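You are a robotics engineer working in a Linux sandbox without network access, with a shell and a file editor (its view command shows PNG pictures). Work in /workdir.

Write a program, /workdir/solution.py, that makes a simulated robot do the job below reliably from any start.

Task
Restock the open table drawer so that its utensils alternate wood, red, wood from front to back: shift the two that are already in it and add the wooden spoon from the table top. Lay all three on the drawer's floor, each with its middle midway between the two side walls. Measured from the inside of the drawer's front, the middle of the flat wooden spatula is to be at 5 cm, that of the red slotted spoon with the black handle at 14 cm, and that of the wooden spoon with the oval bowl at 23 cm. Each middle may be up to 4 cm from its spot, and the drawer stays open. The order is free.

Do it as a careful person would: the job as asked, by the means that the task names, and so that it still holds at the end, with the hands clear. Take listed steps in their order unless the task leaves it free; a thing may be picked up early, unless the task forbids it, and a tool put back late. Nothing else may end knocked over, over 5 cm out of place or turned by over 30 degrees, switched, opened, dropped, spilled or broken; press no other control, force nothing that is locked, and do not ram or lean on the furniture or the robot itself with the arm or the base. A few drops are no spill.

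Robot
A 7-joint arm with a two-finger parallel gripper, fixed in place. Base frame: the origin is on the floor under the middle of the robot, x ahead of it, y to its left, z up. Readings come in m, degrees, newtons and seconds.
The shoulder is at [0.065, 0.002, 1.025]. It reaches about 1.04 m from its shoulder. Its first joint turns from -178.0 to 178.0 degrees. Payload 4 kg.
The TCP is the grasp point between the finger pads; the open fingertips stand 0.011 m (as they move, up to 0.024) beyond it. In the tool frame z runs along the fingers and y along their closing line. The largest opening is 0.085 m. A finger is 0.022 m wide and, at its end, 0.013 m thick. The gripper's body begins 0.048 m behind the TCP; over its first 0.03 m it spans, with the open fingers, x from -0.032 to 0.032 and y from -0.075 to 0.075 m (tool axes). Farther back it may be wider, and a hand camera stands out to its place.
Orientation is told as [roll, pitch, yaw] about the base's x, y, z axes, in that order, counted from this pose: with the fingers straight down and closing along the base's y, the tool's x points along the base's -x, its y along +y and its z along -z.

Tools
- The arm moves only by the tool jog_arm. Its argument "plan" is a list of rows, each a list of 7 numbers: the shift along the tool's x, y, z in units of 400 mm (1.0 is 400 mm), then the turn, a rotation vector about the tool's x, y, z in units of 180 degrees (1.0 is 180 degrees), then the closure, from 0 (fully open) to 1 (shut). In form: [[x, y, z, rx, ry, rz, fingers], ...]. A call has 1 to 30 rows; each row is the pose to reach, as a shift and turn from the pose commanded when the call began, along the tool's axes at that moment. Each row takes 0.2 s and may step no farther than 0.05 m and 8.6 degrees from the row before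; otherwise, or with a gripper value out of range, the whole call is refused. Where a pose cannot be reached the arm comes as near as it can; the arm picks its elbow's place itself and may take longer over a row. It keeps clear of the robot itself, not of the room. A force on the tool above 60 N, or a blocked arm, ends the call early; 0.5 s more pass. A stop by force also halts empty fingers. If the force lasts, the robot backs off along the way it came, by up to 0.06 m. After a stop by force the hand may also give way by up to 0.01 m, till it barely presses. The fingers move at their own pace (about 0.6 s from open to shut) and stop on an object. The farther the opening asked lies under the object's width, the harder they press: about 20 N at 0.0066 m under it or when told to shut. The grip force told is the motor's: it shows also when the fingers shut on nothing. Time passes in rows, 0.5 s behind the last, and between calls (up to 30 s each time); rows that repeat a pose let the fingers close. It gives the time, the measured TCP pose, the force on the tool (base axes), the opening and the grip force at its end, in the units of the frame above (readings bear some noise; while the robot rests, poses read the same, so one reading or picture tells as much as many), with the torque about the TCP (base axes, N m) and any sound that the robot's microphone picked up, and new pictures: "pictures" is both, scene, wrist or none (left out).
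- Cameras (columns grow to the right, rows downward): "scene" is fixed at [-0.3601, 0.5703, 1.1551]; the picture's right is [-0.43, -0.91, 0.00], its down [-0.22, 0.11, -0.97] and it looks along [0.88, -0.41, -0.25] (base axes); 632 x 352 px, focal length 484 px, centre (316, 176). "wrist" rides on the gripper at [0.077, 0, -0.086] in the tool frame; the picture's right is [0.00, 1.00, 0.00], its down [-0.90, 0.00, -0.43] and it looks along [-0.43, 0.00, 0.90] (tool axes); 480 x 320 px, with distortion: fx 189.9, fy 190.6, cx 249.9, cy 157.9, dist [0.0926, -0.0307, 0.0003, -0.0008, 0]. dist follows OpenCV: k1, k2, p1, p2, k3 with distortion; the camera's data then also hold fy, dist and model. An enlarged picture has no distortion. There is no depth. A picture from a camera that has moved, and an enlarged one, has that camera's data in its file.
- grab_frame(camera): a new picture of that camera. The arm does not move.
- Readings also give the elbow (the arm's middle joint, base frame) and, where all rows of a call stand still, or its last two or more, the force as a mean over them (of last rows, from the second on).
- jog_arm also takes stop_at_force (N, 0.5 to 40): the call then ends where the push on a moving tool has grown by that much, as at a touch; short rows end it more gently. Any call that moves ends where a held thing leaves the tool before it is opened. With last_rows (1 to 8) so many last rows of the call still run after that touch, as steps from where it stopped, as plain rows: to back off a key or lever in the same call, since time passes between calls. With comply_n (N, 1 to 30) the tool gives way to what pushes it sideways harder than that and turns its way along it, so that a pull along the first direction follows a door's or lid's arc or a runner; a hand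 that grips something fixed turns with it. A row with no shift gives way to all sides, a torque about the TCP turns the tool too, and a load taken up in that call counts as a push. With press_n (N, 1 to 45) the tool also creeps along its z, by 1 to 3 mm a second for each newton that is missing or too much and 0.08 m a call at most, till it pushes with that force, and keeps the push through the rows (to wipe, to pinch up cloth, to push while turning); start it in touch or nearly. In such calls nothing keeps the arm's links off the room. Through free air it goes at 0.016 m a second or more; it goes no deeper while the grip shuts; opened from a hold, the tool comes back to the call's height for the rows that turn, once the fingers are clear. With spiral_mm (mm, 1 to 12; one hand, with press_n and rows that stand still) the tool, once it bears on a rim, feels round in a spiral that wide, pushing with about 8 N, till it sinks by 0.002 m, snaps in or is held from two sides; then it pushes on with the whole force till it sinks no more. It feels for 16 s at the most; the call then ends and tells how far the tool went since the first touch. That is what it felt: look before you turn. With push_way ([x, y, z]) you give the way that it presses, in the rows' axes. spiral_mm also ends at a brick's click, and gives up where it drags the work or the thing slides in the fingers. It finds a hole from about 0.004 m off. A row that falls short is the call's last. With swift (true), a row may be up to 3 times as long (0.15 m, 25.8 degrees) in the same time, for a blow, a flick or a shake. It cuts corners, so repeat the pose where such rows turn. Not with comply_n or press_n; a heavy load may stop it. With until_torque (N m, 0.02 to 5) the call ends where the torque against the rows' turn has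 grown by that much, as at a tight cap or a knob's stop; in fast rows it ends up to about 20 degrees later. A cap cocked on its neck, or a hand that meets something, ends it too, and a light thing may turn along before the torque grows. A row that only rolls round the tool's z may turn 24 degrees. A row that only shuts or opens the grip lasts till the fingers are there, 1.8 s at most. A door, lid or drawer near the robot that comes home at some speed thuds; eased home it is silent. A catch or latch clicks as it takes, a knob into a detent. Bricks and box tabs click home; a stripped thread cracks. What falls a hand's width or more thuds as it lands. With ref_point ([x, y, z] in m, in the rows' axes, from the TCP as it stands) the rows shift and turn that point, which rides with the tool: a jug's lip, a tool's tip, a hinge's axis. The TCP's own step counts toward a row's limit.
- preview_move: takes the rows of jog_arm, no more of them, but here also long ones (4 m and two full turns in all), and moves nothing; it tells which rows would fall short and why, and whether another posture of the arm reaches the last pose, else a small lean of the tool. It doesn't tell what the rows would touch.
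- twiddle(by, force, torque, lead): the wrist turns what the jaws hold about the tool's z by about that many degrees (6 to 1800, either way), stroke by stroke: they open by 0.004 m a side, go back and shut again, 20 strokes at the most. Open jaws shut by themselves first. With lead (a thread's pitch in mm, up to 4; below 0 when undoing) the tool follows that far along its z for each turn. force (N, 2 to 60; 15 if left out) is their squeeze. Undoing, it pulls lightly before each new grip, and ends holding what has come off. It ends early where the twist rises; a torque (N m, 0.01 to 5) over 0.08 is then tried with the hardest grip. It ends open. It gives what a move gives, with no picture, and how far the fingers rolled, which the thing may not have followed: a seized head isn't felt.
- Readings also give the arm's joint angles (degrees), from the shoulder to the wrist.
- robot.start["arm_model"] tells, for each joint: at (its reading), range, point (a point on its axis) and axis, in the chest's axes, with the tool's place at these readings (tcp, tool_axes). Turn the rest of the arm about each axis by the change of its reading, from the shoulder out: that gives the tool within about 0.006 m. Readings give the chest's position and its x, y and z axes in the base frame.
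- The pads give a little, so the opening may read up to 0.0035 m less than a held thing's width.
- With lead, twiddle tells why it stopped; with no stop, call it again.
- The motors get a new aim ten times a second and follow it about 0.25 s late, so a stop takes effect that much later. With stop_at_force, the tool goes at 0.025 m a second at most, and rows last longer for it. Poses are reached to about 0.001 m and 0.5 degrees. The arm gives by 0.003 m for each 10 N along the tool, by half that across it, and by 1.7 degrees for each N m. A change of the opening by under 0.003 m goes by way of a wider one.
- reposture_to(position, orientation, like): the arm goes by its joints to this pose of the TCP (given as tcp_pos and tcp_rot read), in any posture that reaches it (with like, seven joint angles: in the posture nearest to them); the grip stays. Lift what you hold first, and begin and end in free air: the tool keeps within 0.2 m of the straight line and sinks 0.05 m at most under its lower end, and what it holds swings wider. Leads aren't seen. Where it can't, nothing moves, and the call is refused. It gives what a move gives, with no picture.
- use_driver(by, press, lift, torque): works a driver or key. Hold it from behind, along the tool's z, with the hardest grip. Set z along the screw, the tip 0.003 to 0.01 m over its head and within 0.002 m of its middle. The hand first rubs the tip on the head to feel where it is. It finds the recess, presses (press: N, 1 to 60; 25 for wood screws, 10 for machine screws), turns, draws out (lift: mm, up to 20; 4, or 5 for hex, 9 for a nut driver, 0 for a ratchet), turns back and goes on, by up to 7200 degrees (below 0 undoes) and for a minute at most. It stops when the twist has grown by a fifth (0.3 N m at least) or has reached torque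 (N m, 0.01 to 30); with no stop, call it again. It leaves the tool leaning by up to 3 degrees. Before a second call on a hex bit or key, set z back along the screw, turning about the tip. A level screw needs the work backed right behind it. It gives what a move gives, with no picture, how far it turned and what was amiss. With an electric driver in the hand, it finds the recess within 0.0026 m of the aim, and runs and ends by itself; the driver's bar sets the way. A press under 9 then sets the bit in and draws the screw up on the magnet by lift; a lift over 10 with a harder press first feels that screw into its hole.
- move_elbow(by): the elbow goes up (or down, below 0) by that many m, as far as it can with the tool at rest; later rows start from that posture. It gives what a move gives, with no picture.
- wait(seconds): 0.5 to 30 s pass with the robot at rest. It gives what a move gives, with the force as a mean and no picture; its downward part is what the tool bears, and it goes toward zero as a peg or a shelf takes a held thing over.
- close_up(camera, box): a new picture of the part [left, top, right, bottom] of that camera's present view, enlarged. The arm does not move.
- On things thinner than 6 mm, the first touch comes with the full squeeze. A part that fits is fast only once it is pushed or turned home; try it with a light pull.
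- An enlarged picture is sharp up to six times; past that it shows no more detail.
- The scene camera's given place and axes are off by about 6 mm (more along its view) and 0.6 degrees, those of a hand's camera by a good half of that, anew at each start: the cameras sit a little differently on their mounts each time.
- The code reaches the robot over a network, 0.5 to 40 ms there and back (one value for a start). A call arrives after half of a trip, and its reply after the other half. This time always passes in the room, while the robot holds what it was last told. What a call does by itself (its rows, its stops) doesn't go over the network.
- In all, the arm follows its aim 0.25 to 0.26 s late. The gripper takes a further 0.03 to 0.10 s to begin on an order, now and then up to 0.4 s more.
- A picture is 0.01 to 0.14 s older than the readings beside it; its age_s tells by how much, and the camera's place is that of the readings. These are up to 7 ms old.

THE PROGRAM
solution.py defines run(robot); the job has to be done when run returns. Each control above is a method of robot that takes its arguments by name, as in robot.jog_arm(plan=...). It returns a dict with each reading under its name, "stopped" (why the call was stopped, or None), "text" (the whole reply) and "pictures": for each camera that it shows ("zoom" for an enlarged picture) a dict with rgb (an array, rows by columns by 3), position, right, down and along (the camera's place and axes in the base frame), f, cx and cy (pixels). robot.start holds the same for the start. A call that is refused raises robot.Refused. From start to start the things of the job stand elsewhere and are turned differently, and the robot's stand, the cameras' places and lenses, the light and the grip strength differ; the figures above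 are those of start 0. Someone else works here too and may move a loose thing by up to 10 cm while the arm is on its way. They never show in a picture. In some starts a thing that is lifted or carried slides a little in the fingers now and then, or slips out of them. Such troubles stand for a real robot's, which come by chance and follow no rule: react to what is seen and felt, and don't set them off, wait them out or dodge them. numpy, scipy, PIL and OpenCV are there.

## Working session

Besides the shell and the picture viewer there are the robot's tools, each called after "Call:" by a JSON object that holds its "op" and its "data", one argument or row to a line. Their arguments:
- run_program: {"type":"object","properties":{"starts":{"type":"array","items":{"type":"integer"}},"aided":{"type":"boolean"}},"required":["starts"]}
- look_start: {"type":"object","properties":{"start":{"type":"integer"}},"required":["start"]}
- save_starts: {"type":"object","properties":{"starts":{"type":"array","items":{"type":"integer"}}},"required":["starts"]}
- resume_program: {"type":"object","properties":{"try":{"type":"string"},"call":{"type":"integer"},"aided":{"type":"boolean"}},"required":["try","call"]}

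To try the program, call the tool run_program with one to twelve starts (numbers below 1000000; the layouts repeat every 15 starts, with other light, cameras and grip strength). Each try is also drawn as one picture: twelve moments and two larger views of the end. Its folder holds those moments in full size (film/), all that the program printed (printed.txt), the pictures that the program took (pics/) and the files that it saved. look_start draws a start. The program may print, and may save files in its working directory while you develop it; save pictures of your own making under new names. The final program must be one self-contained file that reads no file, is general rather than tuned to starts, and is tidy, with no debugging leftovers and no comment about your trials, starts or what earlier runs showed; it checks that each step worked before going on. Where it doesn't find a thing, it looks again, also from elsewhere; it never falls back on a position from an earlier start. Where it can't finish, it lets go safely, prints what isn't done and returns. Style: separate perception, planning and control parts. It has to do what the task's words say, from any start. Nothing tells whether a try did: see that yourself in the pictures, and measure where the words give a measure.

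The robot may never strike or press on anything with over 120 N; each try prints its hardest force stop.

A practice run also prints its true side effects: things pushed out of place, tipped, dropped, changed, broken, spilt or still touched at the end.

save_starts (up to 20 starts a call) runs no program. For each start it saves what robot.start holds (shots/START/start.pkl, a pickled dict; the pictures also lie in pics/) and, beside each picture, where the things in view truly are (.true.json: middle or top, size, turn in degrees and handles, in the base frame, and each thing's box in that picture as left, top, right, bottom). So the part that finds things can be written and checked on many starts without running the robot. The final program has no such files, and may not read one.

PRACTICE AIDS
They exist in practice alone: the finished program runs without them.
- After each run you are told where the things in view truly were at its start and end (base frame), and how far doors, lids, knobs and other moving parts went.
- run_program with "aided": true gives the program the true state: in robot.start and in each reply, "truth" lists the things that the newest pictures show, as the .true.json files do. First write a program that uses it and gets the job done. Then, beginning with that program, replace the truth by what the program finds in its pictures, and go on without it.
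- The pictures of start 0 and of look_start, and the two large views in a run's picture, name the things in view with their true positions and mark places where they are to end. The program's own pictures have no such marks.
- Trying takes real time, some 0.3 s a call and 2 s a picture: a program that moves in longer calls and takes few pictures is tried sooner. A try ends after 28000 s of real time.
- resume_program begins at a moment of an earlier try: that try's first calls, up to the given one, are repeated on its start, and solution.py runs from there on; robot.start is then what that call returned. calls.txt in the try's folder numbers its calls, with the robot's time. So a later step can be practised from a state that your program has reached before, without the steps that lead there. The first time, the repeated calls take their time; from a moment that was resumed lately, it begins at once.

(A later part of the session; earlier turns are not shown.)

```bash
                if all(kind in found and found[kind].seen > 0.55 for kind in expected):
                    break
        return [sighting.item for sighting in found.values()]

    def table_places(self, kind):
        """Where to look on the table: where it was, where the scene camera has it, then all along."""
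        if self.last_on_table:
            yield self.last_on_table.at(0)
        scene = View.of(self.robot.grab_frame(camera="scene")["pictures"]["scene"])
        hint = find_on_table(kind, scene.seen_from(self.drawer.pose), 0.0, 0.9, self.drawer.edge)
        if hint:
            yield hint.item.at(0)
        for y in (0.0, -0.35, 0.35):
            yield np.array([self.drawer.edge + 0.2, y, TABLE_Z[1]])

    def look_at_table(self, kind, place):
        x, y, z = place
        if not self.go(self.drawer, np.array([min(x - 0.15, self.drawer.edge), y, z + 0.33]), place):
            return None
        view = self.close_up([(x + a, y + b, z) for a in (-0.24, 0.24) for b in (-0.26, 0.26)])
        return find_on_table(kind, view, y, 0.45, self.drawer.edge)

    def search_table(self, kind):
        """The utensil on the table, seen whole and from close to straight above, or None."""
        for place in self.table_places(kind):
            sighting = self.look_at_table(kind, place)
            if sighting and (sighting.seen < 0.8 or np.linalg.norm(sighting.item.at(0) - place) > 0.12):
                sighting = self.look_at_table(kind, sighting.item.at(0))
            if sighting and sighting.seen > 0.6:
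                self.last_on_table = sighting.item
                return sighting.item
        return None

    def confirm(self, item):
        """Raises a Setback if the utensil has moved, unless a fresh look has just ruled that out."""
        doubted, self.doubted = self.doubted, None
        if doubted and doubted.is_like(item):
            return
        if not is_still_there(item, self.picture().seen_from(self.drawer.pose, self.correction), self.drawer.edge):
            self.doubted = item
            raise Setback(f"the {item.kind.name} isn't where it was")


class Hands:
    """Carries out the planner's moves, checking each stage by touch and by the grip."""

    GUARD = 8.0     # N: an unforeseen contact ends a move near the furniture
    TOUCH = 3.0     # N: a contact that is sought
    PULL = 12.0     # N: the most that raking or backing out may take

    def __init__(self, arm, eyes):
        self.arm, self.eyes = arm, eyes

    def in_base(self, path):
        return [self.eyes.drawer.pose @ pose for pose in path]

    @property
    def pose(self):
        return np.linalg.inv(self.eyes.drawer.pose) @ self.arm.pose

    def move(self, path):
        """Goes along a path, slowly and guarded wherever it runs lower than CLEAR_Z."""
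        legs = zip([self.pose, *path], path)
        for low, part in itertools.groupby(legs, key=lambda leg: min(leg[0][2, 3], leg[1][2, 3]) < CLEAR_Z):
            self.arm.move(self.in_base(end for _, end in part), 0.015, self.GUARD if low else None)

    def feel_down(self, pose, beyond):
        """Sinks to a pose and `beyond` it, or till it touches. Returns its height over the pose."""
        self.arm.follow(self.in_base([shifted(pose, -beyond * UP)]), 0.005, self.TOUCH)
        return self.pose[2, 3] - pose[2, 3]

    def withdraw(self, path):
        self.arm.follow(self.in_base(path), 0.015, self.PULL)
        self.arm.follow([staging(self.arm.pose)], guard=None if self.pose[2, 3] > CLEAR_Z - 0.01 else self.PULL)

    def do(self, move):
        """Carries out a move and ends in free air. Returns False if the arm can't follow it."""
        return self.transfer(move) if isinstance(move, Transfer) else self.rake(move)

    def transfer(self, plan):
        if not self.arm.travel(self.in_base(plan.path), plan.width + GRASP_ROOM):
            return False
        try:
            self.move([shifted(plan.contact, HOVER * UP)])
            self.eyes.confirm(plan.item)
            self.grasp(plan)
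            self.move(plan.carry)
            self.check_grip(plan)
            if self.feel_down(plan.place, 0.0) > 0.008:
                raise Setback(f"the {plan.item.kind.name} came down on something")
        except Setback:
            if self.arm.opening == 0 and self.arm.width > 0.003:
                self.feel_down(at_height(self.pose, plan.place[2, 3]), 0.0)
            raise
        finally:
            if self.arm.opening == 0:
                self.arm.set_fingers(min(max(plan.width, self.arm.width) + RELEASE_ROOM, MAX_OPENING))
            self.withdraw([over(self.pose)])
        return True

    def grasp(self, plan):
        """Feels for the support with the open fingers, draws back by what they lengthen, and shuts."""
        sunk = plan.item.z - transform(plan.contact, finger_points(self.arm.opening))[:, 2].min()
        high = self.feel_down(shifted(plan.contact, sunk * UP), BOARD + 0.004)
        if high > 0.005:
            raise Setback("a finger came down on something")
        self.arm.follow(self.in_base([shifted(plan.contact, (high + 0.001) * UP)]), 0.005)
        self.arm.set_fingers(0.0)
        self.check_grip(plan)

    def check_grip(self, plan):
        if not max(0.003, plan.width - 0.008) < self.arm.width < plan.width + 0.006:
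            raise Setback(f"the fingers don't hold the {plan.item.kind.name}")

    def rake(self, plan):
        if not self.arm.travel(self.in_base(plan.path), plan.opening):
            return False
        try:
            self.move(plan.way_in[1:])
            high = self.feel_down(plan.contact, 0.003)
            rise = high + 0.002 if high < 0.003 else high - 0.0005      # off the support, or on the utensil
            stopped = self.arm.follow(self.in_base(shifted(pose, rise * UP) for pose in plan.pull), 0.008, self.PULL)
            if stopped:
                raise Setback(stopped)
        finally:
            self.withdraw(plan.way_out(self.pose))
        return True
E
cat > parts/5_job.py <<'E'


# ======================================================================================
# The job
# ======================================================================================

class Job:
    """Looks, makes one move and looks again, until all three utensils are seen in place."""

    MOST_MOVES = 40

    def __init__(self, robot):
        arm = Arm(robot)
        self.eyes = Eyes(robot, arm)
        self.hands = Hands(arm, self.eyes)
        self.items = []         # the utensils as last seen
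        self.moves = []         # all that were begun
        self.laid = set()       # the kinds whose last move laid them down as planned

    def others(self, item):
        return [other for other in self.items if other is not item]

    def is_stacked(self, item):
        return Boxes.utensils(self.others(item)).distance(item.footprint) < -0.004

    def is_settled(self, item):
        """A utensil that was laid down as planned isn't picked up again for a small error."""
        error, skew = (0.033, 20) if item.kind in self.laid else (0.02, 8)
        return item.error < error and item.skew < skew and not self.is_stacked(item)

    def look(self):
        """The table is searched when the drawer's own two are settled and the spoon isn't there."""
        self.items = self.eyes.survey({SPATULA, SLOTTED} | self.laid)
        if any(item.kind is SPOON for item in self.items) or not all(map(self.is_settled, self.items)):
            return
        spoon = self.eyes.search_table(SPOON)
        self.items = self.items + [spoon] if spoon else self.eyes.survey(KINDS)

    def waiting(self):
        """The utensils that aren't settled; the one moved last comes first, as it may lie on top."""
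        last = self.moves[-1].item.kind if self.moves else None
        return sorted((item for item in self.items if not self.is_settled(item)),
                      key=lambda item: item.kind is not last)

    def was_in_vain(self, move):
        """Whether the same move has twice left the utensil where it lies."""
        return sum(old.item.is_like(move.item) and np.abs(old.contact - move.contact).max() < 0.02
                   for old in self.moves) >= 2

    def make_a_move(self):
        """Returns False if there is no move left to try."""
        for move in moves_for(self.eyes.drawer, self.items, self.waiting()):
            if self.was_in_vain(move):
                continue
            self.moves.append(move)
            self.laid.discard(move.item.kind)
            if self.hands.do(move):
                if isinstance(move, Transfer):
                    self.laid.add(move.item.kind)
                return True
        return False

    def work(self):
        for _ in range(self.MOST_MOVES):
            try:
                if self.eyes.drawer is None and not self.eyes.find_drawer():
                    return
                self.look()
                if not self.make_a_move():
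                    return
            except Setback as setback:
                print(f"Looking again: {setback}")
                self.items = []

    def faults(self):
        """What the last pictures show to be not done."""
        if self.eyes.drawer is None:
            yield "the drawer wasn't found"
            return
        for kind in KINDS:
            item = next((item for item in self.items if item.kind is kind), None)
            if item is None:
                yield f"the {kind.name} wasn't seen in the drawer"
            elif not item.in_drawer:
                yield f"the {kind.name} is still on the table"
            elif item.error > ALLOWED_ERROR:
                yield f"the {kind.name} is {100 * item.error:.0f} cm from its spot"
            elif self.is_stacked(item):
                yield f"the {kind.name} overlaps another utensil"
        if not self.eyes.drawer_is_open():
            yield "the drawer has moved"


def run(robot):
    job = Job(robot)
    job.work()
    faults = list(job.faults())
    if faults:
        print("Not done: " + "; ".join(faults) + ".")
    else:
        print("Done: " + ", ".join(f"{item.kind.name} {100 * item.error:.1f} cm from its spot" for item in job.items) + ".")
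E
cat > parts/9_log.py <<'E'


# ---- dev logging (not part of the final file) ----
import pickle, time, traceback
_run=run
def run(robot):
    f=open('dbg.txt','w'); log=[]
    def say(*a): f.write(' '.join(map(str,a))+'\n'); f.flush()
    def fmt(v):
        if isinstance(v,Lying): return f"<{v.kind.name[-9:]} {v.x:.3f} {v.y:.3f} {v.yaw:.1f} z{v.z:.3f}>"
        if isinstance(v,Sighting): return fmt(v.item)+f"c{v.clearness:.2f}/{v.seen:.2f}"
        if isinstance(v,Transfer): return f"Transfer {fmt(v.item)} g{v.contact[:3,2:].T.round(3).tolist()} p{v.place[:3,2:].T.round(3).tolist()}"
        if isinstance(v,Rake): return f"Rake {fmt(v.item)} o{v.opening} {v.pull[0][:3,2:].T.round(3).tolist()} {v.pull[-1][:3,2:].T.round(3).tolist()}"
        if isinstance(v,Drawer): return f"Drawer {v.pose[:2,3].round(4)} {bearing(v.pose[:3,0]):.2f} e{v.edge:.4f} top{transform(v.pose,(.2,0,0)).round(3)}"
        if isinstance(v,dict): return fmt(list(v.values()))
        if isinstance(v,(list,tuple)): return '['+', '.join(map(fmt,v))+']'
        if isinstance(v,np.ndarray): return str((v[:3,3] if v.shape==(4,4) else v).round(4))
        if isinstance(v,float): return '%.4f'%v
        return type(v).__name__ if isinstance(v,(View,Kind,Arm,Hands,Eyes)) else str(v)
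    S={}
    def trace(owner,name,args=False,keep=False):
        fn=owner[name] if isinstance(owner,dict) else getattr(owner,name)
        def w(*a,**k):
            t=time.process_time()
            if name=='__init__': S['arm']=a[2]; S['eyes']=a[0]
            if name=='do': say('do',fmt(a[1]))
            try: r=fn(*a,**k)
            except Setback as e: say(name,'SETBACK',e,S['arm'].reading.get('contact_force'),S['arm'].width); raise
            if keep: log.append(dict(tag=name,args=a,drawer=S['eyes'].drawer,time=S['arm'].reading['time_s']))
            if name!='__init__': say('%.0f'%S['arm'].reading['time_s'],name,fmt(list(a[1:])) if args else '','->',fmt(r),'(%.1fs)'%(time.process_time()-t),*([S['arm'].width] if name=='grasp' else []))
            return r
        if isinstance(owner,dict): owner[name]=w
        else: setattr(owner,name,w)
    if not getattr(Eyes,'traced',0) or 1:
        trace(Eyes,'__init__'); G=globals()
        for n in ('fit_drawer','find_in_drawer','find_on_table','is_still_there'): trace(G,n,keep=True)
        trace(Hands,'do'); trace(Hands,'feel_down'); trace(Hands,'grasp'); trace(Arm,'swing',True); trace(Eyes,'go')
    try: _run(robot)
    finally:
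        def plain(v):
            if isinstance(v,View): return dict(view=v.__dict__)
            if isinstance(v,Lying): return dict(lying=(v.kind.name,v.x,v.y,v.yaw,v.z))
            if isinstance(v,Kind): return dict(kind=v.name)
            if isinstance(v,Drawer): return dict(drawer=(v.pose,v.edge))
            if isinstance(v,(list,tuple)): return [plain(x) for x in v]
            return v
        pickle.dump([{k:plain(v) for k,v in e.items()} for e in log],open('log2.pkl','wb'))
E
cat > dev/build.sh <<'E'
cd /workdir
cat parts/1_models.py parts/2a_view.py parts/2b_drawer.py parts/2c_utensils.py parts/3_planning.py parts/4_control.py parts/5_job.py > solution.py
[ "$1" = final ] || cat parts/9_log.py >> solution.py
python3 -c "import solution"
E
sh dev/build.sh; wc solution.py
```

```text
 1512  8233 71377 solution.py
```

Call:
{"op": "run_program", "data": {
  "starts": [50,54,60]
}}

```text
start 50: the program ran to its end; ended at 235 s after 102 calls; force stops 0; side effects: none; picture: runs/010_start50/film.png
truly, at the start (base frame, m): wooden spatula middle [0.293, 0.545, 0.759], turned -72.0 degrees; spoon drawer top [0.363, 0.535, 0.754], turned -90.0 degrees; slotted spoon middle [0.465, 0.516, 0.765], turned -76.0 degrees; wooden spoon middle [0.624, 0.273, 0.919], turned -90.0 degrees; second table drawer middle [0.304, 0.535, 0.782], slid to 0.33 (shut 0.0, open 0.33)
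truly, at the end (base frame, m): wooden spatula middle [0.217, 0.534, 0.759], turned -90.0 degrees; spoon drawer top [0.363, 0.535, 0.754], turned -90.0 degrees; slotted spoon middle [0.302, 0.529, 0.765], turned -89.0 degrees; wooden spoon middle [0.392, 0.531, 0.761], turned -89.0 degrees; second table drawer middle [0.304, 0.535, 0.782], slid to 0.33 (shut 0.0, open 0.33)
truly, parts that move: second table drawer slides from 0 (shut) to 330 (open) mm: 330 at the start, 330 to 330 on the way, 330 at the end; third table drawer slides from 0 (shut) to 330 (open) mm: 0 at the start, 0 to 0 on the way, 0 at the end
Done: wooden spatula 0.5 cm from its spot, red slotted spoon 0.3 cm from its spot, wooden spoon 0.2 cm from its spot.

start 54: the program ran to its end; ended at 388 s after 148 calls; force stops 0; side effects: none; picture: runs/010_start54/film.png
truly, at the start (base frame, m): wooden spatula middle [0.395, 0.435, 0.759], turned -90.0 degrees; spoon drawer top [0.463, 0.435, 0.754], turned -90.0 degrees; slotted spoon middle [0.57, 0.458, 0.765], turned 113.0 degrees; wooden spoon middle [0.724, 0.173, 0.919], turned -90.0 degrees; second table drawer middle [0.404, 0.435, 0.782], slid to 0.33 (shut 0.0, open 0.33)
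truly, at the end (base frame, m): wooden spatula middle [0.318, 0.435, 0.759], turned -90.0 degrees; spoon drawer top [0.463, 0.435, 0.754], turned -90.0 degrees; slotted spoon middle [0.398, 0.432, 0.765], turned 90.0 degrees; wooden spoon middle [0.49, 0.432, 0.761], turned -90.0 degrees; second table drawer middle [0.404, 0.435, 0.782], slid to 0.33 (shut 0.0, open 0.33)
truly, parts that move: second table drawer slides from 0 (shut) to 330 (open) mm: 330 at the start, 329.9 to 330 on the way, 330 at the end; third table drawer slides from 0 (shut) to 330 (open) mm: 0 at the start, 0 to 0 on the way, 0 at the end
Looking again: the fingers don't hold the wooden spatula
Looking again: stopped in row 5: the held thing left the tool; the commanded pose is now the measured one
Done: wooden spatula 0.6 cm from its spot, red slotted spoon 0.5 cm from its spot, wooden spoon 0.3 cm from its spot.

start 60: the program ran to its end; ended at 453 s after 181 calls; force stops 0; side effects: none; picture: runs/010_start60/film.png
truly, at the start (base frame, m): wooden spatula middle [0.396, 0.304, 0.759], turned -45.0 degrees; spoon drawer top [0.444, 0.352, 0.754], turned -45.0 degrees; slotted spoon middle [0.536, 0.439, 0.765], turned -70.0 degrees; wooden spoon middle [0.814, 0.352, 0.919], turned -45.0 degrees
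truly, at the end (base frame, m): wooden spatula middle [0.342, 0.249, 0.759], turned -46.0 degrees; slotted spoon middle [0.401, 0.308, 0.765], turned -45.0 degrees; wooden spoon middle [0.807, 0.21, 0.919], turned -45.0 degrees; worn chopping board middle [0.814, 0.352, 0.906], turned -48.0 degrees; non-slip mat middle [0.756, 0.457, 0.901], turned -40.0 degrees
truly, parts that move: second table drawer slides from 0 (shut) to 330 (open) mm: 330 at the start, 330 to 330 on the way, 330 at the end; third table drawer slides from 0 (shut) to 330 (open) mm: 0 at the start, 0 to 0 on the way, 0 at the end
Looking again: the wooden spatula isn't where it was
Not done: the wooden spoon is still on the table; the drawer has moved.
```

```bash
cd /workdir && ls && wc -l parts/*.py && cat dev/build.sh && cat runs/010_start60/dbg.txt && cat runs/010_start60/printed.txt
```

```text
dev
parts
pics
runs
shots
solution.py
start0
  318 parts/1_models.py
  123 parts/2a_view.py
  136 parts/2b_drawer.py
  163 parts/2c_utensils.py
  318 parts/3_planning.py
  306 parts/4_control.py
  101 parts/5_job.py
   83 parts/9_dev_truth.py
   47 parts/9_log.py
 1595 total
cd /workdir
cat parts/1_models.py parts/2a_view.py parts/2b_drawer.py parts/2c_utensils.py parts/3_planning.py parts/4_control.py parts/5_job.py > solution.py
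[ "$1" = final ] || cat parts/9_log.py >> solution.py
python3 -c "import solution"
11 swing [[0.343  0.2524 1.1418], [40.268  -6.5716 -0.     98.9783 -1.9554 66.1025  5.1933]] -> True (0.0s)
12 go  -> True (0.0s)
12 fit_drawer  -> [Drawer [0.3015 0.2117] 44.53 e0.2868 top[0.444 0.352 0.   ], [-0.      0.0001 -0.0014], 0.6667] (0.2s)
19 swing [[0.3619 0.2007 1.1325], [ 13.6306  -1.9253  -0.      97.8334 -24.2436  76.7292 127.7701]] -> True (0.0s)
20 go  -> True (0.0s)
20 fit_drawer  -> [Drawer [0.3014 0.21  ] 44.59 e0.2874 top[0.444 0.35  0.   ], [ 0.0008  0.001  -0.0014], 0.8333] (0.3s)
22 swing [[0.3618 0.199  1.1325], [ 13.3119  -1.971   -0.      97.8769 -24.2849  76.8859 128.1219]] -> True (0.0s)
22 go  -> True (0.0s)
22 find_in_drawer  -> [<n spatula 0.134 0.002 -90.3 z0.754>c0.65/1.00, <ted spoon 0.328 -0.002 -115.9 z0.754>c0.65/0.81] (4.2s)
do Transfer <n spatula 0.134 0.002 -90.3 z0.754> g[[0.0, 0.0, -1.0], [0.134, -0.008, 0.778]] p[[-0.342, -0.0, -0.94], [0.066, -0.01, 0.786]]
39 swing [[0.4023 0.2983 1.06  ], [ 41.0775  20.0189  -0.      79.2478   0.      80.7334 -86.7419]] -> True (0.0s)
49 is_still_there  -> False (0.6s)
do SETBACK the wooden spatula isn't where it was [-0.3, 1.0, -0.4] 0.0391
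60 swing [[0.2907 0.27   1.1322], [  68.9776   -4.6789   -0.      100.4587   23.4107   74.144  -121.6084]] -> True (0.0s)
62 go  -> True (0.0s)
62 find_in_drawer  -> [<n spatula 0.131 0.001 -90.4 z0.754>c0.66/1.00, <ted spoon 0.321 -0.001 -113.5 z0.754>c0.63/0.86] (4.6s)
do Transfer <n spatula 0.131 0.001 -90.4 z0.754> g[[0.0, 0.0, -1.0], [0.131, -0.009, 0.778]] p[[-0.342, -0.0, -0.94], [0.066, -0.01, 0.786]]
70 swing [[0.4012 0.296  1.06  ], [ 40.9448  19.6979  -0.      79.7168  -0.      80.5852 -86.7848]] -> True (0.0s)
83 feel_down  -> 0.0001 (0.0s)
85 grasp  -> None (0.0s) 0.0115
92 feel_down  -> -0.0011 (0.0s)
102 do  -> True (0.1s)
105 swing [[0.2907 0.27   1.1322], [  68.9776   -4.6789   -0.      100.4587   23.4107   74.144  -121.6084]] -> True (0.0s)
107 go  -> True (0.0s)
107 find_in_drawer  -> [<n spatula 0.054 0.001 -90.3 z0.754>c0.64/1.00, <ted spoon 0.320 -0.001 -113.5 z0.754>c0.62/0.87] (4.4s)
do Rake <ted spoon 0.320 -0.001 -113.5 z0.754> o0.0 [[0.899, -0.0, -0.438], [0.314, -0.042, 0.774]] [[0.574, -0.0, -0.819], [0.217, -0.042, 0.78]]
122 swing [[0.486  0.3324 1.06  ], [ 75.8398  15.0097  51.5347 103.0376 -35.228   37.5905  38.3882]] -> True (0.0s)
139 feel_down  -> 0.0052 (0.0s)
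154 do  -> True (0.1s)
159 swing [[0.3618 0.199  1.1325], [ 13.3119  -1.971   -0.      97.8769 -24.2849  76.8859 128.1219]] -> True (0.0s)
161 go  -> True (0.0s)
161 find_in_drawer  -> [<n spatula 0.057 0.001 -90.5 z0.754>c0.63/1.00, <ted spoon 0.250 0.015 -129.0 z0.754>c0.76/1.00] (4.7s)
do Transfer <ted spoon 0.250 0.015 -129.0 z0.754> g[[0.295, 0.365, -0.883], [0.224, -0.018, 0.78]] p[[-0.0, 0.469, -0.883], [0.14, -0.042, 0.781]]
171 swing [[0.4735 0.3542 1.06  ], [ 26.0818  24.043   -0.      79.9187 -28.2885  68.1396  78.4167]] -> True (0.0s)
180 is_still_there  -> True (0.6s)
183 feel_down  -> -0.0001 (0.0s)
185 grasp  -> None (0.0s) 0.0091
193 feel_down  -> 0.0000 (0.0s)
204 do  -> True (0.7s)
206 swing [[0.3618 0.199  1.1325], [ 13.3119  -1.971   -0.      97.8769 -24.2849  76.8859 128.1219]] -> True (0.0s)
208 go  -> True (0.0s)
208 find_in_drawer  -> [<n spatula 0.057 0.001 -90.5 z0.754>c0.61/1.00, <ted spoon 0.140 0.003 -90.3 z0.754>c0.82/1.00] (5.6s)
208 find_on_table  -> <den spoon 0.246 -0.069 -88.0 z0.911>c0.60/1.00 (2.7s)
218 swing [[0.4848 0.2227 1.1468], [ 10.8558  12.3599  -0.      80.8991 -27.3556  76.7863 131.1969]] -> True (0.0s)
219 go  -> True (0.0s)
219 find_on_table  -> <den spoon 0.599 -0.117 87.4 z0.911>c0.52/1.00 (1.8s)
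222 swing [[0.6746 0.3425 1.1658], [ 14.7252  33.507   -0.      55.2181 -38.4923  65.1408 134.5644]] -> True (0.0s)
223 go  -> True (0.0s)
223 find_on_table  -> <den spoon 0.611 -0.027 84.3 z0.911>c0.51/1.00 (1.5s)
do Rake <den spoon 0.611 -0.027 84.3 z0.911> o0.055 [[0.815, -0.081, -0.574], [0.625, -0.018, 0.931]] [[0.571, -0.057, -0.819], [0.52, -0.008, 0.933]]
234 swing [[0.653 0.546 1.06 ], [43.6913 48.4234 -0.     39.8331  3.2689 56.8797 -5.7028]] -> True (0.0s)
245 feel_down  -> -0.0029 (0.0s)
255 do  -> True (0.1s)
261 swing [[0.2907 0.27   1.1322], [  68.9776   -4.6789   -0.      100.4587   23.4107   74.144  -121.6084]] -> True (0.0s)
263 go  -> True (0.0s)
263 find_in_drawer  -> [<n spatula 0.054 0.001 -90.6 z0.754>c0.61/1.00, <ted spoon 0.137 0.002 -90.3 z0.754>c0.84/1.00] (4.4s)
270 swing [[0.5413 0.479  1.1666], [  55.1565   23.1986   -0.       72.7458   32.3025   47.1148 -121.4405]] -> True (0.0s)
271 go  -> True (0.0s)
271 find_on_table  -> None (1.5s)
271 find_on_table  -> <den spoon 0.246 -0.070 -88.0 z0.911>c0.60/1.00 (3.6s)
277 swing [[0.414  0.2934 1.1464], [  52.2354    3.3487   -0.       91.6689   21.0281   64.2579 -106.8147]] -> True (0.0s)
278 go  -> True (0.0s)
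278 find_on_table  -> <den spoon 0.592 -0.126 87.6 z0.911>c0.55/1.00 (1.8s)
282 swing [[0.6094 0.4067 1.1645], [  43.1891   22.6183   -0.       72.8786   21.8325   43.61   -105.0975]] -> True (0.0s)
283 go  -> True (0.0s)
283 find_on_table  -> <den spoon 0.463 -0.155 88.1 z0.911>c0.49/1.00 (1.8s)
do Rake <den spoon 0.463 -0.155 88.1 z0.911> o0.055 [[0.573, -0.019, -0.819], [0.484, -0.145, 0.933]] [[0.342, -0.011, -0.94], [0.377, -0.142, 0.933]]
290 swing [[0.6685 0.3734 1.06  ], [  29.61     44.9685   -0.       39.8331   -4.5747   75.7199 -166.571 ]] -> True (0.0s)
302 feel_down  -> 0.0004 (0.0s)
311 do  -> True (0.1s)
327 swing [[0.3618 0.199  1.1325], [ 13.3119  -1.971   -0.      97.8769 -24.2849  76.8859 128.1219]] -> True (0.0s)
329 go  -> True (0.0s)
329 find_in_drawer  -> [<n spatula 0.057 0.001 -90.6 z0.754>c0.60/1.00, <ted spoon 0.139 0.002 -90.2 z0.754>c0.82/1.00] (4.8s)
336 swing [[0.6535 0.283  1.1424], [ 11.8367  31.6513  -0.      57.188  -31.9058  71.3697 133.5823]] -> True (0.0s)
337 go  -> True (0.0s)
337 find_on_table  -> <den spoon 0.597 -0.238 -91.4 z0.911>c0.60/1.00 (1.8s)
341 swing [[0.7225 0.2406 1.1598], [  3.3738  35.0941  -0.      56.0679 -45.064   66.4982 150.1459]] -> True (0.0s)
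342 go  -> True (0.0s)
342 find_on_table  -> <den spoon 0.597 -0.244 -91.4 z0.911>c0.58/1.00 (1.7s)
do Rake <den spoon 0.597 -0.244 -91.4 z0.911> o0.055 [[0.866, -0.021, -0.5], [0.608, -0.254, 0.93]] [[0.866, -0.021, -0.5], [0.496, -0.251, 0.93]]
349 swing [[0.831 0.379 1.06 ], [ 18.733   47.1657  -0.      60.6805 -56.865   25.3968  66.9851]] -> True (0.0s)
360 feel_down  -> -0.0013 (0.0s)
370 do  -> True (0.1s)
380 swing [[0.2907 0.27   1.1322], [  68.9776   -4.6789   -0.      100.4587   23.4107   74.144  -121.6084]] -> True (0.0s)
382 go  -> True (0.0s)
382 find_in_drawer  -> [<n spatula 0.055 0.000 -90.6 z0.754>c0.62/1.00, <ted spoon 0.137 0.002 -90.3 z0.754>c0.84/1.00] (4.9s)
390 swing [[0.6923 0.3235 1.1651], [ 29.3319  24.904   -0.      69.5749   7.915   40.5039 -84.9253]] -> True (0.0s)
392 go  -> True (0.0s)
392 find_on_table  -> <den spoon 0.458 -0.352 -89.9 z0.911>c0.90/0.58 (1.6s)
396 swing [[0.7518 0.2299 1.1487], [ 19.9114  38.1041  -0.      41.4118   3.8326  69.3489 -69.5444]] -> True (0.0s)
397 go  -> True (0.0s)
397 find_on_table  -> <den spoon 0.460 -0.359 -89.5 z0.911>c0.88/1.00 (1.6s)
do Rake <den spoon 0.460 -0.359 -89.5 z0.911> o0.055 [[0.707, 0.006, -0.707], [0.476, -0.369, 0.932]] [[0.574, 0.005, -0.819], [0.368, -0.37, 0.933]]
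403 swing [[0.8096 0.2031 1.06  ], [   7.0518   48.4234   -0.       39.8331  -23.0047   64.7484 -137.0755]] -> True (0.0s)
414 feel_down  -> 0.0003 (0.0s)
424 do  -> True (0.1s)
427 swing [[0.2907 0.27   1.1322], [  68.9776   -4.6789   -0.      100.4587   23.4107   74.144  -121.6084]] -> True (0.0s)
429 go  -> True (0.0s)
429 find_in_drawer  -> [<n spatula 0.055 0.000 -90.5 z0.754>c0.61/1.00, <ted spoon 0.137 0.002 -90.3 z0.754>c0.84/1.00] (4.7s)
437 swing [[0.7566 0.2254 1.1488], [ 19.2823  38.5803  -0.      40.5794   3.4178  69.5208 -68.8846]] -> True (0.0s)
438 go  -> True (0.0s)
438 find_on_table  -> <den spoon 0.357 -0.354 -90.3 z0.911>c0.92/1.00 (1.6s)
Looking again: the wooden spatula isn't where it was
Not done: the wooden spoon is still on the table; the drawer has moved.
```

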